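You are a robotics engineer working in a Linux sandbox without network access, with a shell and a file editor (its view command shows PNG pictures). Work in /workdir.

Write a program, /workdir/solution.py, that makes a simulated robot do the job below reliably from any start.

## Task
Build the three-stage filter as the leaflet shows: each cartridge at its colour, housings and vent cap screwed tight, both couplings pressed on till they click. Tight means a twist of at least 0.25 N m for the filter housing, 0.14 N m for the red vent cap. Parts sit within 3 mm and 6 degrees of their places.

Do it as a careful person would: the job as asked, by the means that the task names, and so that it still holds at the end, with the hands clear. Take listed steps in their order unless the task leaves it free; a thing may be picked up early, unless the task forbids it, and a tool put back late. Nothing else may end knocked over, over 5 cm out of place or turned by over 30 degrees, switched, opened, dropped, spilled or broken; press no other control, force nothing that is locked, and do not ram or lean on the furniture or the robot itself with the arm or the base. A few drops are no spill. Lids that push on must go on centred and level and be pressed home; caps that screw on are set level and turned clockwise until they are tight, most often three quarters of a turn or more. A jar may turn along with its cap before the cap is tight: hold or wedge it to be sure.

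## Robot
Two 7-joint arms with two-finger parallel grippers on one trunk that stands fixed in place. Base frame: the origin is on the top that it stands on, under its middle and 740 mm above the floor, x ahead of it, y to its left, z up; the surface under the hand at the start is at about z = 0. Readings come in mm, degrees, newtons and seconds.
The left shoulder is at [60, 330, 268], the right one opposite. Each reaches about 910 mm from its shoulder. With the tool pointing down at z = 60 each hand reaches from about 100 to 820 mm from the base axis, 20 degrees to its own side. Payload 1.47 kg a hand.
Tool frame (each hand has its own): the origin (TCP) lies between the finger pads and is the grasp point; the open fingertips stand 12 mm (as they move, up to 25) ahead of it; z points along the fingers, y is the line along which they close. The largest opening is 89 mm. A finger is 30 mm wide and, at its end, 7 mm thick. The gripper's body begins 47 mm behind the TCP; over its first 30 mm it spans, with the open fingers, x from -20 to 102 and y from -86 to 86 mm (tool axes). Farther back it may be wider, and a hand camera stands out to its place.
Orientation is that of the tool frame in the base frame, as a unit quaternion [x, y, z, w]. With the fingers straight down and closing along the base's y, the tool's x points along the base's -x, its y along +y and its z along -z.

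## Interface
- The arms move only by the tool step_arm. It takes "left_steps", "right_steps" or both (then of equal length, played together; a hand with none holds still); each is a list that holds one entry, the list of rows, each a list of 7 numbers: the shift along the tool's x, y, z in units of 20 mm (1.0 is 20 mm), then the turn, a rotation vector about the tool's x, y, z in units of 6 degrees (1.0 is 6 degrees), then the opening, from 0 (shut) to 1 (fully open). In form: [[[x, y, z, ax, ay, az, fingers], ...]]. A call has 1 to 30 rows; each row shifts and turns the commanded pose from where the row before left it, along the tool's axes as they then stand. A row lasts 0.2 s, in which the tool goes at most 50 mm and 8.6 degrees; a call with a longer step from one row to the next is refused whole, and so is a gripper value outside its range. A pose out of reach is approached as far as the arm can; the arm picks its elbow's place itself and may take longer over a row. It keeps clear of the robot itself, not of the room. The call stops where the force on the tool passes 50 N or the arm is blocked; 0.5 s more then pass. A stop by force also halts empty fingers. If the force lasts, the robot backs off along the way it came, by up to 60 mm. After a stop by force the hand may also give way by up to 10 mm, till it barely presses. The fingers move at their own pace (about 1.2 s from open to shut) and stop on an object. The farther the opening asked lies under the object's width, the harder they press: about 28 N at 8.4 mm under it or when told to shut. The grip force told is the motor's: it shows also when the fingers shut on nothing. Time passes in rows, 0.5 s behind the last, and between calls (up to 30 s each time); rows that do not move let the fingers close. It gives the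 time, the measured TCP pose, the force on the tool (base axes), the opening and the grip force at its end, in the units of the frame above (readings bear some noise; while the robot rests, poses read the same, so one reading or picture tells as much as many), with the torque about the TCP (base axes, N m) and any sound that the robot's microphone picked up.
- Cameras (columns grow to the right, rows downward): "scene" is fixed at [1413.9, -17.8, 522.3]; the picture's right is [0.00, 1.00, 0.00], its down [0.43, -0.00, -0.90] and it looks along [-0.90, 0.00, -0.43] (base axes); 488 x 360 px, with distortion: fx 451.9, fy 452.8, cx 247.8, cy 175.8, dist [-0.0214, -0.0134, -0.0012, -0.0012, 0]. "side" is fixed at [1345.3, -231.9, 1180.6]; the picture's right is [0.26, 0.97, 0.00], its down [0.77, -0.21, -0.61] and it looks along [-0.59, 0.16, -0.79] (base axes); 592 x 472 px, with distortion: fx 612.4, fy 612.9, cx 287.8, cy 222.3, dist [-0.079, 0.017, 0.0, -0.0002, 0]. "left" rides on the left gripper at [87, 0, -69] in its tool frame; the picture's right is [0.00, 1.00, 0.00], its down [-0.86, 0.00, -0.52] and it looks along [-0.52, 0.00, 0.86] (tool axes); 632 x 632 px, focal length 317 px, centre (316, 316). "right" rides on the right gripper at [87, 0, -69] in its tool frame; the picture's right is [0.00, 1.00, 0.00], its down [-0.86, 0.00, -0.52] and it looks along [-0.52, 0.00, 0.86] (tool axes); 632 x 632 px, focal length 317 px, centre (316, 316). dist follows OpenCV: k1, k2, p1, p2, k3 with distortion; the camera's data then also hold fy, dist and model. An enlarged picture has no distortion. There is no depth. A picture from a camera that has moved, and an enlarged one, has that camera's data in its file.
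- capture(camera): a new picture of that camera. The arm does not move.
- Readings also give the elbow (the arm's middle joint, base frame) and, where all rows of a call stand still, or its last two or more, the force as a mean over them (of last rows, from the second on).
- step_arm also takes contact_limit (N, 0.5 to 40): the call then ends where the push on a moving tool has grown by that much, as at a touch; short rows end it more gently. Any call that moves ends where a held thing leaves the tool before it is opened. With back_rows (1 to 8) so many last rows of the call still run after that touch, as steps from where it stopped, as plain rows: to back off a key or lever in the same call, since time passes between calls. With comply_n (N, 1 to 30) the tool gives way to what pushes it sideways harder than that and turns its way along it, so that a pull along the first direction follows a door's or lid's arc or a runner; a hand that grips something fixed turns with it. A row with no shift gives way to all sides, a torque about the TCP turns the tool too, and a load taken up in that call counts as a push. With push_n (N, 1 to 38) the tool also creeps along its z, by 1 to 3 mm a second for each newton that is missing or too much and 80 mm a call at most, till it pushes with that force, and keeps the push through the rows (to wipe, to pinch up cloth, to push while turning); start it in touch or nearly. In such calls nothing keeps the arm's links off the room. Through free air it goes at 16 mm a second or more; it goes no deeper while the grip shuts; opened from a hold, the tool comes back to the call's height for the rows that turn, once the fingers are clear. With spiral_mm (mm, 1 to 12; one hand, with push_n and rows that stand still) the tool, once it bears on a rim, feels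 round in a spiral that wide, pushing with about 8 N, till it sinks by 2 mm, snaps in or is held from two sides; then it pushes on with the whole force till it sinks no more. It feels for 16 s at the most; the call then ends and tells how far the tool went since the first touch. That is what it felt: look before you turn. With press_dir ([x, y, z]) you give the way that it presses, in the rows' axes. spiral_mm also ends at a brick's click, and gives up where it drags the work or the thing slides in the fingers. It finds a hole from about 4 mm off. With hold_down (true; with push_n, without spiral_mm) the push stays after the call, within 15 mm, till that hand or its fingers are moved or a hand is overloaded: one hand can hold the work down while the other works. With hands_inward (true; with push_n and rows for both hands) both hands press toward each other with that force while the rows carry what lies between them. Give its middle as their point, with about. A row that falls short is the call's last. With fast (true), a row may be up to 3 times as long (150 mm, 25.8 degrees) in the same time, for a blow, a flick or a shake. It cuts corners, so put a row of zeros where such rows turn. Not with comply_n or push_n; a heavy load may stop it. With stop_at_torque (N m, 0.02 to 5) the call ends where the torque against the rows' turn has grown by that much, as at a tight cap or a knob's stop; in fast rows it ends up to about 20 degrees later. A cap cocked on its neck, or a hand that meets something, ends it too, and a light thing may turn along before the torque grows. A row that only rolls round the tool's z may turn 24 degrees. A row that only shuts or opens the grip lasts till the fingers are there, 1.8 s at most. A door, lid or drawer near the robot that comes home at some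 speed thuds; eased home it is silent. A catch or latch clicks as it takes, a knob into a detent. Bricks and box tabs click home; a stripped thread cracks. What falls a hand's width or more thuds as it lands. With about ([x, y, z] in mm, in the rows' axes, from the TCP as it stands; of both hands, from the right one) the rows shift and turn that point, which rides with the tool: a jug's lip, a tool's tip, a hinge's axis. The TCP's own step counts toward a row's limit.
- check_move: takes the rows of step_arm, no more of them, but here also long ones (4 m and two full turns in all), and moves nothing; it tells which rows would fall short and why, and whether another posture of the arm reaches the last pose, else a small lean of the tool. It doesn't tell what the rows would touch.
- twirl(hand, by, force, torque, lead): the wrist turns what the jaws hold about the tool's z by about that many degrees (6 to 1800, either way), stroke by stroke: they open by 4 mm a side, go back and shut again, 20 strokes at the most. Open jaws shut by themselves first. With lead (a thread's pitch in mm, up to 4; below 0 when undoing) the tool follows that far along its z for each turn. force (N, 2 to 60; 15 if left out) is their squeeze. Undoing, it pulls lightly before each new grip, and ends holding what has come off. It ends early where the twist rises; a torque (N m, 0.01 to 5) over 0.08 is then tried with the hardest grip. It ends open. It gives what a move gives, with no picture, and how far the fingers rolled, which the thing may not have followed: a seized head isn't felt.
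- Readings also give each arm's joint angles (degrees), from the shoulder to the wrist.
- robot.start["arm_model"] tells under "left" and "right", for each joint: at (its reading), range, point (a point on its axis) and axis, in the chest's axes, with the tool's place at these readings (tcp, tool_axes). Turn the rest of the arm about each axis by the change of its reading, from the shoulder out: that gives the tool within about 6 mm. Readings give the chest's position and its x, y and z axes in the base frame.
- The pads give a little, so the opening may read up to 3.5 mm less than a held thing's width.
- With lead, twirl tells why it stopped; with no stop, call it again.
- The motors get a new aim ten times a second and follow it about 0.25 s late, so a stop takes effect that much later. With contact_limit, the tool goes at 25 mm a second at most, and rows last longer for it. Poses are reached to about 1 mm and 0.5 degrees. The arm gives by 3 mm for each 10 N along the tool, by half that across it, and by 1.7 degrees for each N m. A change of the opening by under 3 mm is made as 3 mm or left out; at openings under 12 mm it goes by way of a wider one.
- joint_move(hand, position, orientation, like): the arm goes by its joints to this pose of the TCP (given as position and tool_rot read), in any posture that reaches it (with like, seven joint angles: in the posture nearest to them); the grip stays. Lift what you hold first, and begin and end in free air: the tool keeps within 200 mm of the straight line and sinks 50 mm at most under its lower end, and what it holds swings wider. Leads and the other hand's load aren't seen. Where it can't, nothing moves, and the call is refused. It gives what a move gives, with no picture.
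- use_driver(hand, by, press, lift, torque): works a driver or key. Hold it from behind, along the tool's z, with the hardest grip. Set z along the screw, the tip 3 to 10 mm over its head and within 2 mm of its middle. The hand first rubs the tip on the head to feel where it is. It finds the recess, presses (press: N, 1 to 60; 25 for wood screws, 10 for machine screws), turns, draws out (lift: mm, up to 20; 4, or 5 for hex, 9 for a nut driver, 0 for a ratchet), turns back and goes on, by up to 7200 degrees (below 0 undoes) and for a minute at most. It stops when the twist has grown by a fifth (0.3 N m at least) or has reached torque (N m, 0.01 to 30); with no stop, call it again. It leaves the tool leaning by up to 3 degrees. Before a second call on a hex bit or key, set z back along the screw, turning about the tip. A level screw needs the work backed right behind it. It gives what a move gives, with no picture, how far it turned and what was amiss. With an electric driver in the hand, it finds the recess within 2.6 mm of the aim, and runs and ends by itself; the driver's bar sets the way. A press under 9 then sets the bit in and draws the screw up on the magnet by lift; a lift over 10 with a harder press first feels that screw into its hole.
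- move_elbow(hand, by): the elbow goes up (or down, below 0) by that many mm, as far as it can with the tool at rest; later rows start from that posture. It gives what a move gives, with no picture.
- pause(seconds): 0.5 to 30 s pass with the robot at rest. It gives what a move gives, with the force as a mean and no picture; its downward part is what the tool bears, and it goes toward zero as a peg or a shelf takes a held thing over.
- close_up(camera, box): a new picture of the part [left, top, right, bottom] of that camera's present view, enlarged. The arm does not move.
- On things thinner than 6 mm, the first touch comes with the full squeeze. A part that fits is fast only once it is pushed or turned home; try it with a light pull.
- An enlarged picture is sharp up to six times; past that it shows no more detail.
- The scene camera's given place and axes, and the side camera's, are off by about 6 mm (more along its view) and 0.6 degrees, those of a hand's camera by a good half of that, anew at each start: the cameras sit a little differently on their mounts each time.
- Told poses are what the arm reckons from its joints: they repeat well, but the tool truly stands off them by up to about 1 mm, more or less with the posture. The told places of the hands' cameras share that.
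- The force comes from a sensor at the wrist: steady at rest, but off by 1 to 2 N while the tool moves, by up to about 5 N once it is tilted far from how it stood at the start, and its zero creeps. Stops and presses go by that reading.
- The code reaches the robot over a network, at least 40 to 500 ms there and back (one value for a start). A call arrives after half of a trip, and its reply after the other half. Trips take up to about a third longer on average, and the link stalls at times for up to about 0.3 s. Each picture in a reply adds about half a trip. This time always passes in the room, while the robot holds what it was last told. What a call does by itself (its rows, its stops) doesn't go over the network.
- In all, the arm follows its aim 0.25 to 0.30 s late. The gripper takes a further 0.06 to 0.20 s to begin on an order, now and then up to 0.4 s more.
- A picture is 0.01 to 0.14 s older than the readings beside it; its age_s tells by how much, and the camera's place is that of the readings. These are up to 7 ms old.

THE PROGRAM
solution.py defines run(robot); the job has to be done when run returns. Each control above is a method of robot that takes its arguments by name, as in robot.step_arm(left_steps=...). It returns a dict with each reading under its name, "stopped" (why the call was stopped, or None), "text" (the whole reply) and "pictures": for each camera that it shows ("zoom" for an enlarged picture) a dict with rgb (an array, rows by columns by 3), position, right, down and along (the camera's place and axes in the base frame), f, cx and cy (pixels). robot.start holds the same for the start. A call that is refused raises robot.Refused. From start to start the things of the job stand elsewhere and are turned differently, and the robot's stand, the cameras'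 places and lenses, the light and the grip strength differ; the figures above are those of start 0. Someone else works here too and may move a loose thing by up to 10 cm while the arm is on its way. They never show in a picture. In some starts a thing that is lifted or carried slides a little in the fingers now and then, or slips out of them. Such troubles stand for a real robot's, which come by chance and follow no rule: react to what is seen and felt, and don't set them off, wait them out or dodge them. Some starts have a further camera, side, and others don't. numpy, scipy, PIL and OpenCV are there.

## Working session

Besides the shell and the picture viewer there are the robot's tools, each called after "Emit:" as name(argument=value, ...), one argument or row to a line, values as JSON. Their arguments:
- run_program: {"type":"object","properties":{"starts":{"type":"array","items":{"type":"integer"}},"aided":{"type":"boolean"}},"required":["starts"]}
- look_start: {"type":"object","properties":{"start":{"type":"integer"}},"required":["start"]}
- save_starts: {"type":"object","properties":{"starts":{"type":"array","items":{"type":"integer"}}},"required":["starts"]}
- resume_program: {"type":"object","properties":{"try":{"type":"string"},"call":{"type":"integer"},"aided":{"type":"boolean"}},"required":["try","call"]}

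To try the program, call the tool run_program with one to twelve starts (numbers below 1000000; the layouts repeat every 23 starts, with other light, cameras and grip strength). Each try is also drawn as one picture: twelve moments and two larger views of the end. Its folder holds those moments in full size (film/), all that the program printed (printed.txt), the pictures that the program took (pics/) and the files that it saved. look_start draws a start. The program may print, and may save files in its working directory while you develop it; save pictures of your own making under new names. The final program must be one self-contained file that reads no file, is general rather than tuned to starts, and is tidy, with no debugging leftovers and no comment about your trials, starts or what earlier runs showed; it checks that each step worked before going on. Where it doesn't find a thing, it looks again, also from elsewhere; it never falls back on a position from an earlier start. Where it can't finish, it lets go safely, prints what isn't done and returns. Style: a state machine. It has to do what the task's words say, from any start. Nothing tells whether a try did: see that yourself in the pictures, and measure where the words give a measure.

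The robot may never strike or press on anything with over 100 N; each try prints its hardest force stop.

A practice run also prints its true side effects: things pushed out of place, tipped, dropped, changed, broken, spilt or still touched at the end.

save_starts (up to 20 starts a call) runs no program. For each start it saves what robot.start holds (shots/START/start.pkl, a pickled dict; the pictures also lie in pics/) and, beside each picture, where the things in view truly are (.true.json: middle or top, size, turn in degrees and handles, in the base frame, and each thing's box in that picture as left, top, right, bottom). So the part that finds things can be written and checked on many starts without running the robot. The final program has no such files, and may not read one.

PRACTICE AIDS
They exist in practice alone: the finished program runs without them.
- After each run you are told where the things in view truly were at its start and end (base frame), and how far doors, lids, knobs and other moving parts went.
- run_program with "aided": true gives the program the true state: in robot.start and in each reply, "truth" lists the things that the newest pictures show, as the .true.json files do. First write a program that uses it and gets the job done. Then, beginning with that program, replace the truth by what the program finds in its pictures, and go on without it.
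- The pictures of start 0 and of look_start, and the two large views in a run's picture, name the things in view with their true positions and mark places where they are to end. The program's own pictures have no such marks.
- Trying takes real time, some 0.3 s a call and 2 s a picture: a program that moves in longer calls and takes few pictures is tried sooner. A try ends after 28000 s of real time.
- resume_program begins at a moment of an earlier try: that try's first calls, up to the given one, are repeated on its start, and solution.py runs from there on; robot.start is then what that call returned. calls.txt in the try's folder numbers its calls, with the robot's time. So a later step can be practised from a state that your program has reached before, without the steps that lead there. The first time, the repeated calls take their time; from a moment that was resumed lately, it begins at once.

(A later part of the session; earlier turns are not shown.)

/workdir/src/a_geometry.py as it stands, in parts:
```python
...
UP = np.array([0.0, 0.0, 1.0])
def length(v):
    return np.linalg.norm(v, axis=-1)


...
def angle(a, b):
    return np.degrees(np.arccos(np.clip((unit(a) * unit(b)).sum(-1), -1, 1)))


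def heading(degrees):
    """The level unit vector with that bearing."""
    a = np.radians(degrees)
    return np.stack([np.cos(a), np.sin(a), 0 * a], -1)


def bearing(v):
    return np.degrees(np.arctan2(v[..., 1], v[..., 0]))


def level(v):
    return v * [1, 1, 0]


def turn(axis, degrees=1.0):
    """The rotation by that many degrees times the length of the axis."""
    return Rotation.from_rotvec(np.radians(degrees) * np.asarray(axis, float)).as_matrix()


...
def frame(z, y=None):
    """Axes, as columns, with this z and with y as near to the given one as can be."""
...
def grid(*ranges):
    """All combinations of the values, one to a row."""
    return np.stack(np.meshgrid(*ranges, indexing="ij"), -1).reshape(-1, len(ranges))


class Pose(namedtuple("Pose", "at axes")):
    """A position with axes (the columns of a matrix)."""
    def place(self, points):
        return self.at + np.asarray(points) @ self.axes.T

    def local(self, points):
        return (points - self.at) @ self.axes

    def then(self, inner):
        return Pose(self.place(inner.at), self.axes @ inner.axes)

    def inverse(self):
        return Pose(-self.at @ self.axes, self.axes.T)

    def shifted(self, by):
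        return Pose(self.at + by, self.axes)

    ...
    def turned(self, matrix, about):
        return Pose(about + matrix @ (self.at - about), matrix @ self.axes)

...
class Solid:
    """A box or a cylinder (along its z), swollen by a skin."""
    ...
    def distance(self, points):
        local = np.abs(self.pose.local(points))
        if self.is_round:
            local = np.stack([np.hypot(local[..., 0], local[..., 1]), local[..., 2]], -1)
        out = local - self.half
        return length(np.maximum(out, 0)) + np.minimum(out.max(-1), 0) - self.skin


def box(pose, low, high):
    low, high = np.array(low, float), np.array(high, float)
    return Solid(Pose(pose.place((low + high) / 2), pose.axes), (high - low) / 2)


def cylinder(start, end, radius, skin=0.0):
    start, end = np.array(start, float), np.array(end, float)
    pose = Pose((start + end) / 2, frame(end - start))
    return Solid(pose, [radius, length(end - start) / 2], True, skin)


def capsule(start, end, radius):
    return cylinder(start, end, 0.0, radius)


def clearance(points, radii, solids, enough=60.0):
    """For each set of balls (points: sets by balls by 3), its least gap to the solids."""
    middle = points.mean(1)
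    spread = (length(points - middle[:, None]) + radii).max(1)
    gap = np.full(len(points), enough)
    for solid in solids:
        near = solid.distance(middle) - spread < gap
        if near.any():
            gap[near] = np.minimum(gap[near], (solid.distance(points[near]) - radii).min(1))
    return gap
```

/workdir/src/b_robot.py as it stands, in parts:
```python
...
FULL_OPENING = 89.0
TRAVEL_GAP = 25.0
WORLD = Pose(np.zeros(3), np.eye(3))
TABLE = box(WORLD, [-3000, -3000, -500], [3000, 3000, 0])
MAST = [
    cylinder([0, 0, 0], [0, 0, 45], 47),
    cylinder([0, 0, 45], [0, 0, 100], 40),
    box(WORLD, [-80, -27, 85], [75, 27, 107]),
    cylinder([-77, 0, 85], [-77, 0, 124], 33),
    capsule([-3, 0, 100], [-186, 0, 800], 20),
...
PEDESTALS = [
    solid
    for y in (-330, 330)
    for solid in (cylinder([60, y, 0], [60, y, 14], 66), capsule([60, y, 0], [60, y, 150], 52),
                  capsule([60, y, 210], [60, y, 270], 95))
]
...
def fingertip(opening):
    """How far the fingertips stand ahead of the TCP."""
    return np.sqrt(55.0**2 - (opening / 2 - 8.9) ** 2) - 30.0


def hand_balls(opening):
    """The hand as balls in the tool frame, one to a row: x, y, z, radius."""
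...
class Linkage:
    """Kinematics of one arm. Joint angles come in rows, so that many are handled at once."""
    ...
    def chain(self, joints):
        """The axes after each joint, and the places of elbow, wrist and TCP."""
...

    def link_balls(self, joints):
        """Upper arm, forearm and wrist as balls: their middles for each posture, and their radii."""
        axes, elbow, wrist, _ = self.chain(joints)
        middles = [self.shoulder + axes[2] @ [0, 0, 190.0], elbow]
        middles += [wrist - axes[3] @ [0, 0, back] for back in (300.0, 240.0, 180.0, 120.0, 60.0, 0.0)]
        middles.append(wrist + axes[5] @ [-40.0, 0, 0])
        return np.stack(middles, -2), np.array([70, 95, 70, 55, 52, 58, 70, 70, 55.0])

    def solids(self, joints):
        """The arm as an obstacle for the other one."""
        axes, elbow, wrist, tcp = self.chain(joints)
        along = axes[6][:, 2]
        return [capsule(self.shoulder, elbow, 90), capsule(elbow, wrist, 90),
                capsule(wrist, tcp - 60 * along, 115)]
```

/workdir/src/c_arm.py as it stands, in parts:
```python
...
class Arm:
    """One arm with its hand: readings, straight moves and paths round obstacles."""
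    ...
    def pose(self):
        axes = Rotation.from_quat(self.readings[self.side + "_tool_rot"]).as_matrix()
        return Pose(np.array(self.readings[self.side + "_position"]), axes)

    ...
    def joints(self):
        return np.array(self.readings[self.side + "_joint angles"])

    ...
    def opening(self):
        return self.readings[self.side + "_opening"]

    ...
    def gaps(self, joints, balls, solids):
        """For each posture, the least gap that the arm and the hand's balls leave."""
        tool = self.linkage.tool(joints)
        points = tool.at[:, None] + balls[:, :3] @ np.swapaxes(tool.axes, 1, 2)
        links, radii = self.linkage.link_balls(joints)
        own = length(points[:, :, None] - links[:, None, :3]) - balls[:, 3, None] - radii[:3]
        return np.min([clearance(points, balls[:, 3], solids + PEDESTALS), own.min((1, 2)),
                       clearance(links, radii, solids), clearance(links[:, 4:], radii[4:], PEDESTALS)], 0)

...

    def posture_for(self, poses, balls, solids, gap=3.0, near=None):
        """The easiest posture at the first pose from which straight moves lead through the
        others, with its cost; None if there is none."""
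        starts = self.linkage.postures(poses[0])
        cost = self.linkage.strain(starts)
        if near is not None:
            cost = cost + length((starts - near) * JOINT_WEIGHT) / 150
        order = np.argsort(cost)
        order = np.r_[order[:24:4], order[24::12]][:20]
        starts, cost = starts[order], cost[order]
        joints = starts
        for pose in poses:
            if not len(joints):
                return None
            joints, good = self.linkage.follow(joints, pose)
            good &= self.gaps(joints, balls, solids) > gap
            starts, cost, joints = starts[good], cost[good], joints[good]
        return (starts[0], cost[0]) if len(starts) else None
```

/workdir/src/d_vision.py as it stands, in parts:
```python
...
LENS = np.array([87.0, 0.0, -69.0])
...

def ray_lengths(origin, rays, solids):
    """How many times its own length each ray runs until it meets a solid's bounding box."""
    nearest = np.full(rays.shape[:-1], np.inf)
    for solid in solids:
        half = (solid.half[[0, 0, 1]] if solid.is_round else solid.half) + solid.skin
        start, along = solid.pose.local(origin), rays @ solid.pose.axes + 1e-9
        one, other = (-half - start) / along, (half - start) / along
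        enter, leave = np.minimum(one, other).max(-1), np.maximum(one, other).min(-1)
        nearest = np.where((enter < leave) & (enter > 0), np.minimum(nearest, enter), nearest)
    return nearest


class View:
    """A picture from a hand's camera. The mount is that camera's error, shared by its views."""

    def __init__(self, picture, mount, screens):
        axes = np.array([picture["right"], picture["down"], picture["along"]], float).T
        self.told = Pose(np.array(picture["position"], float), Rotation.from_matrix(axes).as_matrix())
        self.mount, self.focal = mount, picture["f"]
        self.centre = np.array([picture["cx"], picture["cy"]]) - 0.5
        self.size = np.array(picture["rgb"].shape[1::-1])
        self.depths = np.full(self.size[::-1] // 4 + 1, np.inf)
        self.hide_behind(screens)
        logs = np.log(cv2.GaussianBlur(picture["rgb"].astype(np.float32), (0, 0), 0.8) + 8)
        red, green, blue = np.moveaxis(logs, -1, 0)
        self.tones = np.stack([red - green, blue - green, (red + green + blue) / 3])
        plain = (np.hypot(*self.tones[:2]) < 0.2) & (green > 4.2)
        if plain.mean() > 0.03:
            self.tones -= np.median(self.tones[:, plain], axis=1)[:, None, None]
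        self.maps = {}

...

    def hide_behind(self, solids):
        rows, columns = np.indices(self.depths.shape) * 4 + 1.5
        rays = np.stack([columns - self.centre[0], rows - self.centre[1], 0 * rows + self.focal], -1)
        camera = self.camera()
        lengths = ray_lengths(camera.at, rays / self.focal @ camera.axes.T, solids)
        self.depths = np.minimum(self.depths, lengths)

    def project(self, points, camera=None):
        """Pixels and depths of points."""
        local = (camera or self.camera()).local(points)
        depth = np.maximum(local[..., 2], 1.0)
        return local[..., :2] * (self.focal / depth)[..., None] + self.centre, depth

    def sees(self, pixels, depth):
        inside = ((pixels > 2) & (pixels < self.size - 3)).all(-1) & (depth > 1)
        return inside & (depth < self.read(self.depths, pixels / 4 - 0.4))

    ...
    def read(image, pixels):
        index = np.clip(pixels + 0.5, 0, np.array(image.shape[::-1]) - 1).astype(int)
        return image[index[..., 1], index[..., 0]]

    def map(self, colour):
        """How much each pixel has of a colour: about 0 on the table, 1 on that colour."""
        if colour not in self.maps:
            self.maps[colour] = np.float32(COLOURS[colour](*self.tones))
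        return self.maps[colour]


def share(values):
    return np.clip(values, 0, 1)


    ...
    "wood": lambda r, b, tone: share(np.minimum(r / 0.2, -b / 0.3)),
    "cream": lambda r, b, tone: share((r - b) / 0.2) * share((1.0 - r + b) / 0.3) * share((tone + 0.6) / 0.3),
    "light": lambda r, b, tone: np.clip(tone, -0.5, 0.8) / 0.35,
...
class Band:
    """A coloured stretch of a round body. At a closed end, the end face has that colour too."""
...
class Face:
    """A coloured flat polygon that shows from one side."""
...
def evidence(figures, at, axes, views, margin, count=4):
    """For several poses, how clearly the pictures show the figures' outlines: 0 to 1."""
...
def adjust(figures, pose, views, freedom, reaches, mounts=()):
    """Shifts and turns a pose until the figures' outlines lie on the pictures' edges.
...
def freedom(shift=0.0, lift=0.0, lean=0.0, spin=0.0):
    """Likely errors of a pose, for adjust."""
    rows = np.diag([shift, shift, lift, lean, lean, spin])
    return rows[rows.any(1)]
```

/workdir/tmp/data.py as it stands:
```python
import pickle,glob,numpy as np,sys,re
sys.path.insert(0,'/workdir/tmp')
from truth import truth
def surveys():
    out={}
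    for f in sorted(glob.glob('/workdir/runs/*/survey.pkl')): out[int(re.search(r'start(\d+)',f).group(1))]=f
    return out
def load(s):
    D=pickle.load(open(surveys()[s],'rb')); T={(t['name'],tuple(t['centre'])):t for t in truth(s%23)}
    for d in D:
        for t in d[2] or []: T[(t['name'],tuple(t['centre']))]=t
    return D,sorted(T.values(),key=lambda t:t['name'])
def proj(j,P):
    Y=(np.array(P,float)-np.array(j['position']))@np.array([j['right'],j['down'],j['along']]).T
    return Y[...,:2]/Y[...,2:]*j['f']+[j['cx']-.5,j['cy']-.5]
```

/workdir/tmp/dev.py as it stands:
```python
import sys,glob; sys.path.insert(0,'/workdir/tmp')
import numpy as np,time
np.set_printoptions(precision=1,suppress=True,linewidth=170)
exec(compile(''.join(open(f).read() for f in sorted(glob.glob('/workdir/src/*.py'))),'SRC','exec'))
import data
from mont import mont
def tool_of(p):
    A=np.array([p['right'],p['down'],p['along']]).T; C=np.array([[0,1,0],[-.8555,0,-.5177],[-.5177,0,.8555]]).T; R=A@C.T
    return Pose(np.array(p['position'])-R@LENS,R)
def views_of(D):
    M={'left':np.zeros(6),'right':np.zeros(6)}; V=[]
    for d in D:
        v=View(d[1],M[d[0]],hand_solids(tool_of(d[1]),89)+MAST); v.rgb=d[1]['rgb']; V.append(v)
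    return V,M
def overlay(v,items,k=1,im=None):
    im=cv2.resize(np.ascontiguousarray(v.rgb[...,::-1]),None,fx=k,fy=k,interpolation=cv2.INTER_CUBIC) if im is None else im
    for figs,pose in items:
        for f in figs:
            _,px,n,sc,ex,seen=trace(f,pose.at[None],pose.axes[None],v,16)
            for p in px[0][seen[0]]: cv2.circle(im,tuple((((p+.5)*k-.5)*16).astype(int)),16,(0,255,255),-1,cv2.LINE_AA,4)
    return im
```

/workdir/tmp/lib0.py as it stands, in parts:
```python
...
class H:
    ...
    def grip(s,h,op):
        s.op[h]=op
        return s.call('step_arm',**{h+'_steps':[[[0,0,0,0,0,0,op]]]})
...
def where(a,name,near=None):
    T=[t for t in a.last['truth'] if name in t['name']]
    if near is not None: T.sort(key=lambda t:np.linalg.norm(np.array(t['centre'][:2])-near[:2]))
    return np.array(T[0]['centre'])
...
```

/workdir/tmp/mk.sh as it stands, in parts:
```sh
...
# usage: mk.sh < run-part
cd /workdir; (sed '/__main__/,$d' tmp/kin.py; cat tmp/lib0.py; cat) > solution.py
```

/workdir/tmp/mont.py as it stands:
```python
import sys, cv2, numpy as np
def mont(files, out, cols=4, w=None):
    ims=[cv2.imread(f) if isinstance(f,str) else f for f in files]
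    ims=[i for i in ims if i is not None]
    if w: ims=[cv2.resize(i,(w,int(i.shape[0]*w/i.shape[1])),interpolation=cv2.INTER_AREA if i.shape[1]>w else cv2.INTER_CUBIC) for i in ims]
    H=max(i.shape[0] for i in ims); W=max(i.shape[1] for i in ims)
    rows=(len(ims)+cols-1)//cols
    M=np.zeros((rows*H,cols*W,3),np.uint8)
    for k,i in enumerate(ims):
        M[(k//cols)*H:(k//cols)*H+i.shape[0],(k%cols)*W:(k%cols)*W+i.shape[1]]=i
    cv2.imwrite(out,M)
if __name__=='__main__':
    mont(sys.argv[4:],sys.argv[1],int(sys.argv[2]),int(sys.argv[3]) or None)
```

```bash
cd /workdir; python3 - <<'E'
s=open('src/a_geometry.py').read()
s=s.replace('''        return length(np.maximum(out, 0)) + np.minimum(out.max(-1), 0) - self.skin

''','''        return length(np.maximum(out, 0)) + np.minimum(out.max(-1), 0) - self.skin

    def moved(self, pose, skin=0.0):
        return Solid(pose.then(self.pose), self.half, self.is_round, self.skin + skin)

    def ray_lengths(self, origin, rays):
        """How many times its own length each ray runs until it meets the solid."""
        half = self.half + self.skin
        start, along = self.pose.local(origin), rays @ self.pose.axes + 1e-9
        flats = slice(2, 3) if self.is_round else slice(3)
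        one, other = ((k * half[-1 if self.is_round else flats] - start[flats]) / along[..., flats] for k in (-1, 1))
        enter, leave = np.minimum(one, other).max(-1), np.maximum(one, other).min(-1)
        if self.is_round:
            square = (along[..., :2] ** 2).sum(-1)
            nearest = -along[..., :2] @ start[:2] / square
            chord = np.sqrt(np.maximum(nearest**2 - (start[:2] @ start[:2] - half[0] ** 2) / square, 0))
            enter, leave = np.maximum(enter, nearest - chord), np.minimum(leave, nearest + chord)
        return np.where((enter < leave) & (enter > 0), enter, np.inf)


class Outside:
    """All that lies farther than a margin from a solid."""

    def __init__(self, solid, margin):
        self.solid, self.margin = solid, margin

    def distance(self, points):
        return self.margin - self.solid.distance(points)

''')
s=s.replace('''def clearance(points''','''def ray_lengths(origin, rays, solids):
    return np.min([solid.ray_lengths(origin, rays) for solid in solids], 0)


def clearance(points''')
open('src/a_geometry.py','w').write(s)

s=open('src/b_robot.py').read()
s=s.replace('''    for solid in (cylinder([60, y, 0], [60, y, 14], 66), capsule([60, y, 0], [60, y, 150], 52),
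                  capsule([60, y, 210], [60, y, 270], 95))''','''    for solid in (cylinder([60, y, 0], [60, y, 14], 66), cylinder([60, y, 0], [60, y, 200], 50),
                  capsule([60, y, 220], [60, y, 275], 57), box(WORLD, [-55, y - 35, 0], [60, y + 35, 90]))''')
a=s.index("    def link_balls"); 
s=s[:a]+'''    def link_balls(self, joints):
        """Upper arm, forearm and wrist as balls: their middles for each posture, and their radii."""
        axes, elbow, wrist, _ = self.chain(joints)
        side = 72.0 * self.sign[0]
        middles = [self.shoulder + axes[1] @ spot
                   for spot in ([0, side, 0], [0, side, 55], [0, side, 105], [0, 0, 135], [0, 0, 200])]
        middles.append(elbow)
        middles += [wrist - axes[3] @ [0, 0, back] for back in (300.0, 240.0, 180.0, 120.0, 60.0, 0.0)]
        middles.append(wrist + axes[5] @ [-40.0, 0, 0])
        return np.stack(middles, -2), np.array([58, 58, 58, 64, 70, 95, 70, 55, 52, 58, 70, 70, 55.0])

    def solids(self, joints):
        """The arm as an obstacle for the other one."""
        tool = self.tool(joints)
        links = [Solid(Pose(middle, np.eye(3)), np.zeros(3), skin=radius + 4)
                 for middle, radius in zip(*self.link_balls(joints))]
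        return links + [capsule(tool.place([0, 0, -60]), tool.place([0, 0, -200]), 115)]


'''
open('src/b_robot.py','w').write(s)

s=open('src/c_arm.py').read()
s=s.replace('''links[:, None, :3]) - balls[:, 3, None] - radii[:3]''','''links[:, None, :7]) - balls[:, 3, None] - radii[:7]''')
s=s.replace('''clearance(links, radii, solids), clearance(links[:, 4:], radii[4:], PEDESTALS)], 0)''','''clearance(links, radii, solids), clearance(links[:, 8:], radii[8:], PEDESTALS)], 0)''')
open('src/c_arm.py','w').write(s)

s=open('src/d_vision.py').read()
a=s.index("def ray_lengths"); b=s.index("class View")
s=s[:a]+s[b:]
s=s.replace('''        self.depths = np.full(self.size[::-1] // 4 + 1, np.inf)
        self.hide_behind(screens)
''','''        self.screens, self.shadows = screens, {}
        self.hide_behind([])
''')
a=s.index("    def hide_behind"); b=s.index("    def project")
s=s[:a]+'''    def hide_behind(self, solids):
        """From now on, what lies behind these solids or the robot counts as not seen."""
        rows, columns = np.indices(self.size[::-1] // 4 + 1) * 4 + 1.5
        rays = np.stack([columns - self.centre[0], rows - self.centre[1], 0 * rows + self.focal], -1)
        camera = self.camera()
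        rays = rays / self.focal @ camera.axes.T
        self.shadows = {solid: self.shadows[solid] if solid in self.shadows
                        else solid.ray_lengths(camera.at, rays) for solid in self.screens + solids}
        self.depths = np.min(list(self.shadows.values()), 0)

'''+s[b:]
s=s.replace('''    "cream": lambda r, b, tone: share((r - b) / 0.2) * share((1.0 - r + b) / 0.3) * share((tone + 0.6) / 0.3),''','''    "cream": lambda r, b, tone: np.clip((r - b) / 0.15, -0.7, 1.7) * share((tone + 0.8) / 0.3),''')
open('src/d_vision.py','w').write(s)
E
cat > src/e_things.py <<'E'
# ---------------------------------------------------------------- the things of the job

Grip = namedtuple("Grip", "slant along depth")
Grip.__doc__ = """A grip across a round part: the fingers' angle to its axis (0 is from its upper
end), where along the axis they cross it, and how far their tips reach past that point."""


class Kind:
    """A sort of thing. Its figures are what shows in pictures; the key is a colour that marks a
    spot round the anchor. A round part's z runs from its middle to the end that is mounted on top."""

    def __init__(self, name, figures, key, solids=(), anchor=(0, 0, 0), spot=20.0, grain=6.0,
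                 radius=0.0, height=0.0, grips=()):
        self.name, self.figures, self.key, self.anchor = name, figures, key, np.array(anchor, float)
        self.spot, self.grain, self.radius, self.height = spot, grain, radius, height
        self.solids = solids or [post(radius, -height / 2, height / 2)]
        self.grips = [Grip(*grip) for grip in grips]

    def balls(self):
        """A round part as balls in its own frame."""
        rim = self.radius * heading(np.arange(0, 360, 30))
        levels = np.linspace(-self.height / 2, self.height / 2, int(self.height / 20) + 2)
        return np.array([[x, y, z, 0] for x, y, _ in rim for z in levels])


def post(radius, low, high, spot=(0, 0)):
    return cylinder([*spot, low], [*spot, high], radius)


def rectangle(x, y_low, z_low, y_high, z_high):
    return [[-x, y_low, z_low], [x, y_low, z_low], [x, y_high, z_high], [-x, y_high, z_high]]


OPEN = (False, False)
VENT = (157.0, 20.0)
NIPPLES = {"blue": (-200.0, -12.0), "green": (200.0, -12.0)}
BOSSES = {"white": (-90.0, 0.0), "black": (0.0, 0.0), "orange": (90.0, 0.0)}
BOSS_TOP = 52.0
PEGS = [(-85.0, 0.0), (0.0, 0.0), (85.0, 0.0)]
PEG_TOP = 22.0

FITTINGS = [Band("red", 36, 46, 7.75, offset=VENT), Band("brass", 46, 55, 2.75, offset=VENT)] + [
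    band for colour, spot in NIPPLES.items()
    for band in (Band(colour, 36, 38.5, 12.75, offset=spot), Band("brass", 38.5, 55, 5.75, offset=spot))]
MANIFOLD = Kind(
    "manifold", [Face("light", rectangle(223, -37, 35, 37, 35), UP)] + FITTINGS, "inlet",
    [box(WORLD, [-225, -39, 0], [225, 39, 36]), box(WORLD, [-248, -12, 0], [248, 12, 9]), post(7.75, 36, 55, VENT)]
    + [solid for spot in BOSSES.values() for solid in (post(22.3, 36, BOSS_TOP, spot), post(5.75, 52, 75, spot))]
    + [solid for spot in NIPPLES.values() for solid in (post(12.75, 36, 38.5, spot), post(5.75, 36, 56, spot))],
    anchor=(*NIPPLES["blue"], 42), spot=14, grain=8)
LEAFLET = Kind(
    "leaflet", [Face("paper", rectangle(210, -97, 3, 52, 261), [0, -0.87, 0.5]),
                Face("paper", rectangle(210, -97, 2, 96, 2), [0, 0.87, -0.1])], "paper",
    [box(Pose(np.array([0, -97.0, 0]), turn([-1, 0, 0], 29.7)), [-211, -2, 0], [211, 4, 303]),
     box(WORLD, [-211, -97, 0], [211, 97, 3]), box(WORLD, [-127, 20, 0], [127, 84, 200])], spot=40, grain=12)
BOARD = Kind(
    "seal board", [Face("wood", rectangle(125, -35, 8, 35, 8), UP)], "wood",
    [box(WORLD, [-125, -35, 0], [125, 35, 8])] + [post(20, 8, PEG_TOP, spot) for spot in PEGS],
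    anchor=(0, 0, 10), spot=50, grain=8)
RING = Kind("seal ring", [Band("red", -2.5, 2.5, 29)], "red", spot=55, grain=5, radius=29, height=5)
CAP = Kind(
    "vent cap", [Band("red", -10, 10, 12.5)], "red", grain=5, radius=12.5, height=20,
    grips=[(0, 10, 12), (20, 5, 6), (50, -3, 0), (90, 0, 8)])
HOUSING = Kind(
    "housing", [Band("blue", -57, -43, 27.4, (True, False)), Band("blue", 41, 57, 28.5)], "blue",
    spot=60, grain=8, radius=28.5, height=114,
    grips=[(0, 57, 21), (45, 20, 14), (30, 32, 14), (60, 12, 14), (75, 5, 14), (90, 0, 14),
           (110, -8, 14), (135, -20, 14)])
CARTRIDGES = {
    name: Kind(f"{name} cartridge", [Band(colour, -38, 38, 17, OPEN), Band("light", 41, 42, 17.5, faces=1),
                                     Band("light", -42, -41, 17.5, faces=-1)], colour,
               spot=30, radius=17.5, height=84,
               grips=[(0, 42, 28), (25, 20, 10), (45, 10, 5), (60, 8, 8), (90, 0, 12)])
    for name, colour in (("orange", "orange"), ("black", "dark"), ("white", "cream"))
}
COUPLINGS = {
    name: Kind(f"{name} coupling", [Band(name, -23.5, -0.5, 12.5, (True, False)),
                                    Band("dark", 8, 23.5, 5.5, (False, True))], name,
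               [post(12.5, -23.5, 0), post(10.5, 0, 8), post(6, 8, 23.5)],
               anchor=(0, 0, -12), grain=5, radius=12.5, height=47,
               grips=[(0, -1, 15.5), (25, -8, 4), (50, -17, 0), (50, -8, 0), (70, -12, 4), (90, -12, 8),
                      (130, -7, 0)])
    for name in NIPPLES
}

Seat = namedtuple("Seat", "kind spot meets rests ends")
Seat.__doc__ = """A part's place on the manifold, with the heights of the part's middle
where it first meets its seat, where it rests on it, and where it is home."""

ASSEMBLY = (
    [Seat(CAP, VENT, 65, 59, 56)]
    + [Seat(RING, spot, 78, 43, 36.5) for spot in BOSSES.values()]
    + [Seat(CARTRIDGES[name], spot, 117, 93, 93) for name, spot in BOSSES.items()]
    + [Seat(HOUSING, spot, 192, 105, 96) for spot in BOSSES.values()]
    + [Seat(COUPLINGS[name], spot, 79, 74, 62.5) for name, spot in NIPPLES.items()]
)


def search(kind, stances, views, area, most=4, tries=9000):
    """Likely poses of a thing within a box on the table, with their scores, best first.
    A stance is a height with axes."""
    found = []
    xs, ys = (np.arange(-half, half, kind.grain) for half in area.half[:2])
    cells = level(area.pose.place(grid(xs, ys, [0.0])))
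    for height, group in itertools.groupby(stances, lambda stance: stance[0]):
        axes = np.array([stance[1] for stance in group])
        anchors = axes @ kind.anchor
        total, seen = 0.0, 0.3
        for view in views:
            pixels, depth = view.project(cells + UP * (height + anchors[0, 2]))
            shown = view.sees(pixels, depth)
            total, seen = total + view.read(view.map(kind.key), pixels) * shown, seen + shown
        plan = (total / seen).reshape(len(xs), len(ys))
        blob = kind.spot / kind.grain / 3
        peaks = cv2.GaussianBlur(plan, (0, 0), blob) - cv2.GaussianBlur(plan, (0, 0), 3 * blob)
        spots = cells[np.argsort(-peaks.ravel())[:min(1500, tries // len(axes))]]
        at = (spots[:, None] - level(anchors) + UP * height).reshape(-1, 3)
        all_axes = np.tile(axes, (len(spots), 1, 1))
        scores = evidence(kind.figures, at, all_axes, views, 0.8 * kind.grain, 3)
        for _ in range(most):
            best = scores.argmax()
            found.append((scores[best], Pose(at[best], all_axes[best])))
            alike = np.abs(all_axes - all_axes[best]).max((1, 2)) < 0.7
            scores[alike & (length(at - at[best]) < kind.spot)] = -1
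    found.sort(key=lambda entry: -entry[0])
    reaches = kind.grain * np.array([2, 1.2, 0.7])
    poses = [adjust(kind.figures, pose, views, freedom(shift=reaches[0], spin=15), reaches)
             for _, pose in found[:2 * most]]
    return sorted([(score(kind, pose, views), pose) for pose in poses], key=lambda entry: -entry[0])


def score(kind, pose, views):
    return evidence(kind.figures, pose.at[None], pose.axes[None], views, kind.grain / 2, 8)[0]


def turned_stances(yaws):
    return [(0.0, turn(UP, yaw)) for yaw in yaws]


def resting_stances(kind):
    """The ways in which a round part can rest on the table."""
    standing = [(kind.height / 2, np.eye(3))]
    if kind is RING:
        return standing
    return standing + [(kind.radius, frame(heading(yaw))) for yaw in range(0, 360, 20)]


E
cat > src/f_scene.py <<'E'
# ---------------------------------------------------------------- the model of the table top

WORK_AREA = box(WORLD, [-200, -680, 0], [1000, 680, 0])
LEAST_SCORE = 0.25


class Thing:
    """One thing on the table. Its pose is None while it isn't known."""

    def __init__(self, kind, margin=1.0):
        self.kind, self.margin, self.seat = kind, margin, None
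        self.put(None)

    def put(self, pose):
        self.pose = pose
        self.shape = [solid.moved(pose) for solid in self.kind.solids] if pose else []
        self.solids = [solid.moved(WORLD, self.margin) for solid in self.shape]


class Scene:
    def __init__(self):
        self.manifold, self.leaflet, self.board = Thing(MANIFOLD, 0.0), Thing(LEAFLET, 6.0), Thing(BOARD)
        kinds = [RING] * 3 + [HOUSING] * 3 + [*CARTRIDGES.values(), CAP, *COUPLINGS.values()]
        self.parts = [Thing(kind) for kind in kinds]
        self.things = [self.manifold, self.leaflet, self.board] + self.parts

    def missing(self):
        return [thing for thing in self.things if not thing.pose]

    def solids(self, *without):
        """The obstacles; among them is a fence against the room, which the cameras don't survey."""
        spots = np.array([thing.pose.at for thing in self.parts if thing.pose] + [np.zeros(3)])
        low, high = np.minimum(spots.min(0) + 150, [60, -330, 0]), np.maximum(spots.max(0) - 150, [0, 330, 0])
        fence = Outside(box(WORLD, [low[0], low[1], -500], [900, high[1], 800]), 345)
        return [TABLE, fence] + MAST + [s for t in self.things if t not in without for s in t.solids]

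    def screen(self, views, *without):
        solids = [solid for thing in self.things if thing not in without for solid in thing.shape]
        for view in views:
            view.hide_behind(solids)

    def find(self, thing, views, area=WORK_AREA):
        """Searches the views for a thing, and puts it where it shows best."""
        kind, tries = thing.kind, 9000
        self.screen(views, thing)
        if kind is MANIFOLD:
            stances = turned_stances(np.arange(0, 360, 2.5))
        elif kind is LEAFLET:
            stances = turned_stances(bearing(self.manifold.pose.axes[:, 0]) + np.arange(-40, 41, 5))
            area, tries = box(self.manifold.pose, [-250, 110, 0], [250, 400, 0]), 30000
        else:
            stances = turned_stances(np.arange(0, 180, 5)) if kind is BOARD else resting_stances(kind)
        others = MAST + PEDESTALS + [s for t in self.things if t is not thing for s in t.shape]
        thing.put(None)
        for value, pose in search(kind, stances, views, area, tries=tries):
            core = np.array([[pose.place(solid.pose.at) for solid in kind.solids]])
            if value > LEAST_SCORE and clearance(core, np.zeros(core.shape[1]), others)[0] > 0.6 * kind.radius:
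                thing.put(pose)
                return

    def find_ring(self, ring, views):
        """Looks for a ring on the board's free pegs, then on the table."""
        self.screen(views, ring)
        taken = [part.pose.at for part in self.parts if part.kind is RING and part.pose]
        for peg in PEGS if self.board.pose else []:
            pose = Pose(self.board.pose.place([*peg, PEG_TOP - 1.5]), np.eye(3))
            if all(length(pose.at - at) > 40 for at in taken):
                pose = adjust(RING.figures, pose, views, freedom(shift=4), [6, 3])
                if score(RING, pose, views) > LEAST_SCORE:
                    ring.put(pose)
                    return
        self.find(ring, views)

    def find_missing(self, views):
        for thing in self.missing():
            if thing.kind is RING:
                self.find_ring(thing, views)
            elif thing is self.manifold or self.manifold.pose:
                self.find(thing, views)


E
cat > tmp/t4.py <<'E'
from dev import *
import pickle
out={}
for s in data.surveys():
    if len(sys.argv)>1 and str(s) not in sys.argv[1:]: continue
    D,T=data.load(s); t0=time.time(); V,M=views_of(D); S=Scene()
    S.find(S.manifold,V)
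    S.screen(V,S.manifold)
    S.manifold.put(adjust(MANIFOLD.figures,S.manifold.pose,V,freedom(shift=10,spin=2),[10,6,4],list(M.values())))
    S.find_missing(V)
    line=f"{s} {S.manifold.pose.at[:2]} {bearing(S.manifold.pose.axes[:,0]):.1f}"
    for t in S.things[1:]:
        n=t.kind.name.split(); tr=[x for x in T if all(w in x['name'] for w in n)]
        if not t.pose: line+=f' {n[0]} MISSING'; continue
        if not tr: line+=' -'; continue
        x=min(tr,key=lambda x:length(t.pose.at-x['centre'])); S.screen(V,t)
        line+=f" {n[0][:3]} {length((t.pose.at-x['centre'])[:2]):.0f}{'' if (abs(t.pose.axes[2,2])>.5)==(x['tilt']<45) else '!'}:{score(t.kind,t.pose,V)*100:.0f}"
    print(line,round(time.time()-t0),flush=True)
    pickle.dump([tuple(t.pose) if t.pose else None for t in S.things],open(f'scene{s%23}.pkl','wb'))
E
cd tmp; (python3 t4.py 15 2 8 23 24 26 27 28 29 30 32 33 > a.txt &  python3 t4.py 34 35 36 14 16 17 18 19 20 21 22 > b.txt; wait); cat a.txt b.txt
```

```text
15 [279.  148.1] -134.8 lea 4:75 - sea 3:75 sea 4:82 sea 3:76 hou 3:60 hou 5:59 hou 5:56 ora 3:56 bla 2:60 whi 3:53 ven 3!:65 blu 3:45 gre 4:32 20
2 [503.5   4.6] -179.6 lea 7:62 sea 8:77 sea 9:81 sea 8:83 sea 8:85 hou 8:64 hou 8:62 hou 8:62 ora 8:63 bla 8:72 whi 8:46 ven 8:62 blu 8:46 gre 10:36 17
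8 [ 313.2 -178.4] -45.1 lea 3:65 - sea 5:79 sea 5:75 sea 5:75 hou 5:66 hou 6:62 hou 6:61 ora 6:44 bla 5:79 whi 6:59 ven 5:71 blu 5:50 gre 4:52 17
23 [503.6  42.4] 0.1 lea 4:59 sea 4:77 sea 4:77 sea 4:76 sea 5:72 hou 4:61 hou 5:52 hou 5:50 ora 4:58 bla 4:59 whi 5:61 ven 4:57 blu 4:46 gre 4:55 18
24 [451.1  41.7] 0.0 lea 2:81 sea 1:72 sea 2:80 sea 2:81 sea 2:81 hou 2:66 hou 3:61 hou 2:59 ora 2:58 bla 2:77 whi 2:59 ven 2:61 blu 1:55 gre 2:53 18
26 [501.8  -8.1] -0.0 lea 3:59 sea 1:77 sea 3:81 sea 2:81 sea 3:79 hou 2:61 hou 2:62 hou 2:61 ora 3:54 bla 2:77 whi 3:58 ven 3!:64 blu 2:46 gre 4:55 18
27 [501.9 -15.9] 0.0 lea 5:54 sea 5:65 sea 7:47 sea 6:46 sea 7:47 hou 5:45 hou 5:34 hou 5:33 ora 6:52 bla 6:62 whi 8:35 ven 6!:38 blu 2:32 gre 7:28 23
28 [498.5 -11.7] 0.1 lea 2:60 sea 3:69 sea 1:79 sea 2:82 sea 2:83 hou 2:59 hou 2:60 hou 2:57 ora 3:51 bla 3:74 whi 3:62 ven 2!:61 blu 2:48 gre 2:56 20
29 [503.6 -10.8] 0.2 lea 4:62 sea 4:79 sea 4:84 sea 4:83 sea 3:81 hou 4:63 hou 4:58 hou 4:54 ora 3:51 bla 4:60 whi 4:65 ven 5!:63 blu 23:34 gre 5:60 20
30 [452.   42.1] 0.1 lea 3:77 sea 4:78 sea 3:74 sea 4:75 sea 3:73 hou 2:62 hou 3:59 hou 3:58 ora 4:55 bla 3:77 whi 5:50 ven 3:57 blu 4:48 gre 5:35 20
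32 [454.3  38.5] 0.0 lea 4:48 sea 4:70 sea 4:76 sea 4:78 sea 5:79 hou 4:62 hou 5:56 hou 4:55 ora 5:56 bla 4:69 whi 6:62 ven 4:61 blu 5:37 gre 6:44 20
33 [498.6 -10.6] -0.0 lea 2:61 sea 1:80 sea 1:81 sea 2:79 sea 2:77 hou 1:66 hou 2:56 hou 1:50 ora 1:62 bla 0:73 whi 2:51 ven 0:63 blu 1:52 gre 3:56 19
34 [450.   39.6] -0.0 lea 1:64 sea 0:64 sea 1:82 sea 1:81 sea 1:79 hou 1:58 hou 1:59 hou 1:56 ora 1:48 bla 0:80 whi 1:62 ven 1:64 blu 4:36 gre 1:33 19
35 [447.8  38.6] -0.2 lea 2:69 sea 4:67 sea 3:79 sea 4:79 sea 3:80 hou 3:69 hou 4:62 hou 4:61 ora 4:56 bla 5:74 whi 2:57 ven 3:65 blu 3:46 gre 3:39 17
36 [447.6  35.7] 0.0 lea 3:69 sea 4:80 sea 4:80 sea 4:80 sea 4:82 hou 4:66 hou 4:62 hou 3:61 ora 3:55 bla 3:77 whi 4:62 ven 4!:60 blu 4:54 gre 5:57 17
14 [ 348.5 -145.5] -45.1 lea 1:55 sea 5:75 sea 3:79 sea 3:78 sea 3:78 hou 4:64 hou 4:63 hou 4:57 ora 3:51 bla 3:76 whi 3:51 ven 4:63 blu 2:48 gre 2:45 18
16 [452.1  -8.1] -0.2 lea 5:61 sea 5:77 sea 4:70 sea 4:68 sea 4:70 hou 5:60 hou 5:57 hou 3:54 ora 5:55 bla 4:70 whi 5:53 ven 4!:54 blu 4:44 green MISSING 18
17 [498.6   4.2] 179.8 lea 5:64 sea 5:73 sea 5:78 sea 5:78 sea 5:80 hou 6:61 hou 5:59 hou 5:53 ora 5:62 bla 4:72 whi 4:51 ven 5!:60 blu 4:42 gre 5:36 18
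18 [452.   36.4] 0.1 lea 3:82 sea 2:78 sea 3:80 sea 3:79 sea 3:78 hou 3:62 hou 3:65 hou 3:58 ora 3:59 bla 2:78 whi 3:65 ven 3!:66 blu 3:48 gre 4:56 23
19 [ 346.8 -147.3] -45.1 lea 2:64 sea 1:73 sea 2:73 sea 1:71 sea 1:72 hou 2:65 hou 2:63 hou 2:61 ora 1:58 bla 1:72 whi 0:56 ven 1:63 blu 1:51 gre 1:51 19
20 [452.5  43.3] 0.1 lea 3:67 sea 4:77 sea 5:76 sea 5:78 sea 3:81 hou 3:61 hou 3:60 hou 4:54 ora 4:53 bla 5:71 whi 4:62 ven 3!:62 blu 3:44 gre 3:60 20
21 [499.3 -11.9] 0.0 lea 1:57 sea 1:78 sea 2:83 sea 1:83 sea 2:85 hou 2:64 hou 2:59 hou 2:54 ora 2:60 bla 1:74 whi 2:36 ven 1!:65 blu 2:56 gre 1:61 20
22 [499.5  -7.8] 0.0 lea 1:81 sea 2:77 sea 1:73 sea 1:76 sea 1:81 hou 1:63 hou 2:63 hou 1:61 ora 1:61 bla 1:79 whi 1:58 ven 1!:63 blu 1:51 gre 1:63 19
```

```bash
cd /workdir; cat > src/g_plan.py <<'E'
# ---------------------------------------------------------------- planning

HOVER = 70.0
SIGHT = np.array([-np.sin(np.radians(15)), 0.0, np.cos(np.radians(15))])
YAWS = np.arange(0, 360, 15)
RING_LEAN = 18.0

Reach = namedtuple("Reach", "cost arm posture poses opening")
Reach.__doc__ = """A posture that an arm travels to, and the poses that it then goes through straight."""


def descent(pose, height):
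    """Poses from that height straight down to a pose."""
    return [pose.shifted(UP * z) for z in np.linspace(height, 0, int(height / 45) + 2)]


def from_above(spot, tips, opening, yaw):
    """The upright tool over a spot, with its fingertips at a height and closing along a bearing."""
    return Pose(level(spot) + UP * (tips + fingertip(opening)), frame(-UP, heading(yaw)))


def is_lying(pose):
    return abs(pose.axes[2, 2]) < 0.7


def gripping(kind, grip, side):
    """The tool's pose in the frame of a part that it takes from the part's x side."""
    along = -turn([0, 1, 0], grip.slant)[:, 2]
    return Pose(grip.along * UP + (grip.depth - fingertip(2 * kind.radius)) * along, frame(along, [0, side, 0]))


def spins(pose):
    """A round part's pose, spun about its axis to each side that a hand may come from, with costs."""
    axis = pose.axes[:, 2]
    if not is_lying(pose):
        return [(0.0, Pose(pose.at, frame(axis, heading(yaw)))) for yaw in YAWS]
    axes = frame(axis, np.cross(axis, UP))
    return [(abs(roll) / 25, Pose(pose.at, axes @ turn(UP, roll))) for roll in (0, -12, 12, -24, 24, -36, 36)]


def tipping(centre, toward, side, slant):
    """Poses that pinch a ring from outside, roll it, and leave it leaning on its peg."""
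    across = np.cross(UP, toward)
    pinch = from_above(centre, PEG_TOP - 6.5, 58, bearing(side * toward))
    corner = pinch.place([0, 0, fingertip(58)])
    pinch = pinch.turned(turn(toward, slant), corner)
    rolled = pinch.turned(turn(across, 13), level(centre) + 25 * toward + (PEG_TOP - 4) * UP).shifted(-0.4 * UP)
    return [pinch, rolled, rolled.shifted(10 * toward - 4 * UP)]


def wall_grip(centre, toward, side, slant, floor):
    """The pose that takes a ring by its wall, on the side away from toward, just over a floor."""
    axes = turn(toward, slant) @ frame(-UP, side * toward)
    tip = level(centre) - 21.8 * toward + floor * UP
    lowest = 15 * axes[:, 0] * -np.sign(axes[2, 0])
    return Pose(tip - lowest * [min(abs(slant) / 30, 0.5)] * [1, 1, 0] - lowest[2] * UP - fingertip(12) * axes[:, 2], axes)


class Planner:
    def __init__(self, scene, arms):
        self.scene, self.arms = scene, arms

    @staticmethod
    def best_reach(arm, options, balls, solids, opening, near=None):
        """The cheapest of the options, each a cost with poses, that an arm can go through."""
        hands = np.array([poses[-1].place(balls[:, :3]) for _, poses in options])
        room = clearance(hands, balls[:, 3], solids[1:] + PEDESTALS)
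        costs = np.array([cost for cost, _ in options]) + np.maximum(18 - room, 0) / 8
        usable = np.minimum(room, (hands[..., 2] - balls[:, 3]).min(1)) > 1.5
        best = None
        for i in np.argsort(costs):
            if best and best.cost < costs[i] + 0.6:
                break
            found = usable[i] and arm.posture_for(options[i][1], balls, solids, near)
            if found and (not best or costs[i] + found[1] < best.cost):
                best = Reach(costs[i] + found[1], arm, found[0], options[i][1], opening)
        return best

    def cheapest(self, options, balls, solids, opening, arms=None):
        return cheapest(self.best_reach(arm, options, balls, solids, opening, arm.joints) for arm in arms or self.arms)

    def viewpoint(self, target, distance, shun=None, without=(), arms=None):
        """A reach from which a hand's camera sees a point, if possible from another side than shun."""
        screens = MAST + PEDESTALS + [s for t in self.scene.things if t not in without for s in t.shape]
        options = []
        for slope, yaw in itertools.product((25, 8, 40), range(0, 360, 45)):
            eye = target + distance * turn(heading(yaw), slope) @ UP
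            rays = target + grid([-15, 15], [-15, 15], [5]) - eye
            cost = 3 * (ray_lengths(eye, rays, screens) < 1).mean() + abs(slope - 25) / 30
            if shun is not None:
                cost += max(50 - angle(eye - target, shun - target), 0) / 15
            for roll in (0, -60, 60, 180):
                axes = frame(target - eye, heading(yaw + roll)) @ frame(SIGHT, [0, 1, 0]).T
                options.append((cost + abs(roll) / 300, [Pose(eye - axes @ LENS, axes)]))
        return self.cheapest(options, hand_balls(FULL_OPENING) + [0, 0, 0, 25], self.scene.solids(), FULL_OPENING, arms)

    def pick(self, arm, part, pose, hold):
        """A reach that takes a part at a pose; hold is the tool's pose in the part's frame."""
        options = [(cost, descent(spun.then(hold), HOVER)) for cost, spun in spins(pose)]
        width, solids = 2 * part.kind.radius, self.scene.solids(part)
        for extra, play in ((0, 16), (1, 8)):
            balls = np.vstack([hand_balls(width), hand_balls(width + play)])
            reach = self.best_reach(arm, options, balls, solids, width + play)
            if reach:
                return reach._replace(cost=reach.cost + extra)
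        return None

    def place(self, arm, part, goals, hold, height):
        """A reach that lowers a part from a height to one of the goals, each a cost with a pose."""
        width = 2 * part.kind.radius
        options = [(cost, descent(goal.then(hold), height)) for cost, goal in goals]
        balls = np.vstack([hand_balls(width), hand_balls(width + 10)])
        return self.best_reach(arm, options, balls, self.scene.solids(part), width + 10)

    def seat_pose(self, seat, height):
        return Pose(self.scene.manifold.pose.place([*seat.spot, height]), np.eye(3))

    def mounting(self, arm, part, seat, hold):
        goals = spins(self.seat_pose(seat, seat.rests))
        return self.place(arm, part, goals, hold, seat.meets - seat.rests + 45)

    def holds(self, kind):
        """Each arm with each way to hold a part, and its cost."""
        return [(rank / 3, arm, gripping(kind, grip, side)) for rank, grip in enumerate(kind.grips)
                for side in ((1, -1) if grip.slant else (1,)) for arm in self.arms]

    def direct(self, part, pose, seat, known):
        """The cheapest way to take a part at a pose and mount it in one go: cost, hold and reach."""
        best = None
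        for i, (cost, arm, hold) in enumerate(self.holds(part.kind)):
            if best and best[0] < cost + 2:
                break
            if i not in known:
                known[i] = self.mounting(arm, part, seat, hold)
            pick = known[i] and self.pick(arm, part, pose, hold)
            if pick and (not best or cost + pick.cost + known[i].cost < best[0]):
                best = (cost + pick.cost + known[i].cost, hold, pick)
        return best

    def free_spots(self, part):
        """Free places among the things on the table, the handiest first."""
        known = [thing.pose.at[:2] for thing in self.scene.things if thing.pose]
        hull = cv2.convexHull(np.float32(known + [arm.linkage.shoulder[:2] for arm in self.arms]))
        cells = grid(np.arange(0, 800, 20), np.arange(-600, 600, 20), [30.0])
        cells = cells[[cv2.pointPolygonTest(hull, tuple(cell[:2]), True) > -10 for cell in cells]]
        room = clearance(cells[:, None], np.zeros(1), self.scene.solids(part)[1:] + PEDESTALS, 130.0)
        spans = np.array([length(level(cells - arm.linkage.shoulder)) for arm in self.arms])
        costs = np.where(room > part.kind.height / 2 + 15, np.abs(spans - 450).max(0) / 5 - room, np.inf)
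        spots = []
        while len(spots) < 5 and costs.min() < np.inf:
            spots.append(level(cells[costs.argmin()]))
            costs[length(cells - cells[costs.argmin()]) < 90] = np.inf
        return spots

    def staging(self, arm, part, spot, hold):
        """Reaches that put a held part down at a spot, standing or lying, with the part's pose."""
        kind = part.kind
        standing = spins(Pose(spot + UP * kind.height / 2, np.eye(3)))
        lying = [(0.5, spins(Pose(spot + UP * kind.radius, frame(heading(yaw))))[0][1]) for yaw in YAWS[::2]]
        for goals in (standing, lying):
            reach = self.place(arm, part, goals, hold, HOVER)
            if reach:
                yield reach, reach.poses[-1].then(hold.inverse())

    def transfer(self, part, seat):
        """How to take a part toward its seat: the hold, the reach that takes it, and the pose at
        which it is put down on the way, or None where it goes straight to the seat."""
        known = {}
        best = self.direct(part, part.pose, seat, known)
        if best:
            return best[1], best[2], None
        picks = [(cost, hold, self.pick(arm, part, part.pose, hold)) for cost, arm, hold in self.holds(part.kind)]
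        picks = sorted([entry for entry in picks if entry[2]], key=lambda entry: entry[0] + entry[2].cost)
        for spot, (_, hold, pick) in itertools.product(self.free_spots(part), picks[:4]):
            for _, pose in self.staging(pick.arm, part, spot, hold):
                if self.direct(part, pose, seat, known):
                    return hold, pick, pose
        return None

    def over_seat(self, seat, part, tips, width, opening, sweep, yaws=YAWS):
        """A reach with the upright tool over a seat, from which the hand can roll through a sweep."""
        spot = self.seat_pose(seat, 0).at
        options = [(0.0, descent(from_above(spot, tips, width, yaw), HOVER)
                    + [from_above(spot, tips, width, yaw - roll) for roll in sweep]) for yaw in yaws]
        balls = np.vstack([hand_balls(width), hand_balls(opening)])
        return self.cheapest(options, balls, self.scene.solids(part), opening)

    def parking(self, arm, busy):
        """A folded posture for an arm, clear of the postures of the other one."""
        other = self.arms[1 - self.arms.index(arm)]
        balls = hand_balls(FULL_OPENING)
        folded = np.array([[swing, -25, 0, 65, 0, 90, 0] for swing in range(-160, 161, 20)], float)
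        postures = np.vstack([arm.joints, folded[arm.gaps(folded, balls, self.scene.solids()) > TRAVEL_GAP]])
        room = np.array([other.gaps(busy, balls, arm.linkage.solids(joints), own=False).min() for joints in postures])
        if room[0] > 55:
            return None
        return postures[(room - np.abs(postures[:, 0] - arm.joints[0]) / 20 - (room == room[0]) * 5).argmax()]


def cheapest(reaches):
    return min(filter(None, reaches), key=lambda reach: reach.cost, default=None)


E
python3 - <<'E'
s=open('/workdir/src/c_arm.py').read()
s=s.replace("def posture_for(self, poses, balls, solids, gap=3.0, near=None):","def posture_for(self, poses, balls, solids, near=None):")
s=s.replace("good &= self.gaps(joints, balls, solids) > gap","good &= self.gaps(joints, balls, solids) > 1.5")
open('/workdir/src/c_arm.py','w').write(s)
E
cat > tmp/t7.py <<'E'
from dev import *
import pickle
def fake(side):
    L=Linkage(side); q=np.array([0,-25,0,65,0,90,0.]); p=L.tool(q)
    return Arm(None,side,{side+'_position':p.at,side+'_tool_rot':Rotation.from_matrix(p.axes).as_quat(),side+'_joint angles':q,side+'_opening':89})
def scene(l):
    S=Scene()
    for t,p in zip(S.things,pickle.load(open(f'scene{l}.pkl','rb'))):
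        if p is None: p=(np.array([212,93,23.5]),np.eye(3))
        p=Pose(*p)
        if t.kind is CAP: p=Pose(level(p.at)+UP*10,np.eye(3))
        t.put(p)
    return S
if __name__=='__main__':
  for l in map(int,sys.argv[1:]):
    S=scene(l); P=Planner(S,[fake('left'),fake('right')]); t0=time.time(); line=f'{l}:'
    for seat in ASSEMBLY:
        c=[p for p in S.parts if p.kind is seat.kind and not p.seat]
        if seat.kind is not RING:
            r=None
            for p in c:
                r=P.transfer(p,seat)
                if r: break
            if not r: line+=f' {seat.kind.name[:3]} FAIL'; p=c[0]
            else:
                hold,pick,st=r; sl=angle(hold.axes[:,2],-UP)
                line+=f" {seat.kind.name[:3]} {pick.arm.side[0]}{sl:.0f}/{pick.cost:.1f}"+('' if st is None else 'S'+('l' if is_lying(st) else 'u'))
        else: p=c[0]
        p.seat=seat; p.put(P.seat_pose(seat,seat.ends))
        k=seat.kind
        if k is CAP: f=P.over_seat(seat,p,54,25,36,[-20,-40,-60,-30,0,30,60])
        elif k is HOUSING: f=P.over_seat(seat,p,132,57,70,[-20,-40,-60,-30,0,30,60])
        elif k is RING: f=P.over_seat(seat,p,39,50,50,[],[0,90,180,270])
        elif 'coup' in k.name: f=P.over_seat(seat,p,46,25,36,[30,60,90])
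        else: f=True
        if not f: line+=' NOFASTEN'
    print(line,round(time.time()-t0),flush=True)
E
cd tmp; export OMP_NUM_THREADS=1; (python3 t7.py 0 1 2 3 4 5 6 7 8 9 10 11 > a.txt 2>&1 &  python3 t7.py 12 13 14 15 16 17 18 19 20 21 22 > b.txt 2>&1; wait); cat a.txt b.txt
```

```text
Still running in the background as job /tmp/bash_jobs.1000/9ca87f34b8d2 (pid 4673).
```

```bash
cd /workdir/tmp; cat a.txt b.txt
```

```text
0: ven r20/0.5 whi l0/0.1 bla l0/0.1 ora l0/0.2 hou r90/1.0 hou FAIL hou FAIL blu r50/0.4 gre r50/0.3 61
1: ven r0/0.3 whi l0/0.1 bla l0/0.2 ora l0/0.4 hou l45/2.5 hou r90/1.0 hou FAIL blu l50/0.6 gre r50/0.7 74
2: ven l0/0.0 whi l45/1.3 bla l0/0.4 ora l25/0.5 hou l60/0.6 hou l90/0.5 hou l75/0.8 blu FAIL NOFASTEN gre FAIL 58
3: ven r20/0.5 whi l0/0.5 bla l0/0.5 ora l0/0.3 hou r110/1.6Sl hou r45/0.8 hou FAIL blu l50/1.7 gre r50/0.4 70
4: ven r20/0.5 whi l0/0.1 bla l0/0.3 ora l0/0.5 hou r45/0.8 hou r110/1.7Sl hou FAIL blu l50/0.7 gre FAIL 71
5: ven r0/0.2 whi l0/0.2 bla l0/0.5 ora l0/0.3 hou r60/3.9 hou r60/1.9 hou FAIL blu l70/0.3 gre r50/1.1 97
6: ven r0/0.2 whi l0/0.1 bla l0/0.9 ora l0/0.1 hou r90/1.3 hou r60/1.9 hou l30/2.1 blu l50/0.5 gre r90/0.3Sl NOFASTEN 90
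12: ven r0/0.1 whi l0/0.3 bla l0/0.4 ora l0/0.4 hou r45/1.0 hou r90/0.9 hou FAIL blu l50/2.0 gre r0/0.2 58
13: ven r0/0.1 whi l0/0.2 bla l0/0.1 ora l0/0.1 hou r45/2.1 hou r45/1.6 hou r90/1.7 blu r70/3.2 gre r90/2.1Sl 77
14: ven r20/0.4 whi l0/0.0 bla l0/0.1 ora l0/1.2 hou r75/1.2 hou r60/0.9 hou r45/0.9 blu l90/2.8Sl gre r70/1.0 61
15: ven r0/0.6 whi l0/0.1 bla l0/0.2 ora l0/0.0 hou l0/0.1 hou r110/0.8Sl hou r75/0.4 blu l50/0.4 gre l0/0.2 62
16: ven r0/0.4 whi l0/0.3 bla l0/0.6 ora l0/0.0 hou r45/0.9 hou r60/1.8 hou r60/1.0 blu r70/0.5 gre r0/0.1 53
17: ven l0/0.0 whi l25/1.1 bla l0/0.5 ora l0/0.8 hou l60/1.3 hou l45/1.0 hou r110/0.2Sl blu r50/1.3 gre l50/1.6 66
18: ven l0/1.1 whi l0/0.1 bla l0/0.1 ora l0/0.0 hou l90/1.8 hou l60/1.8 hou r110/1.0Sl blu l50/1.3 gre r90/0.0Sl 100
19: ven r0/0.1 whi r0/0.1 bla l0/0.2 ora l0/0.0 hou r60/0.6 hou r45/1.1 hou r45/0.5 blu r70/0.3 gre FAIL 67
```

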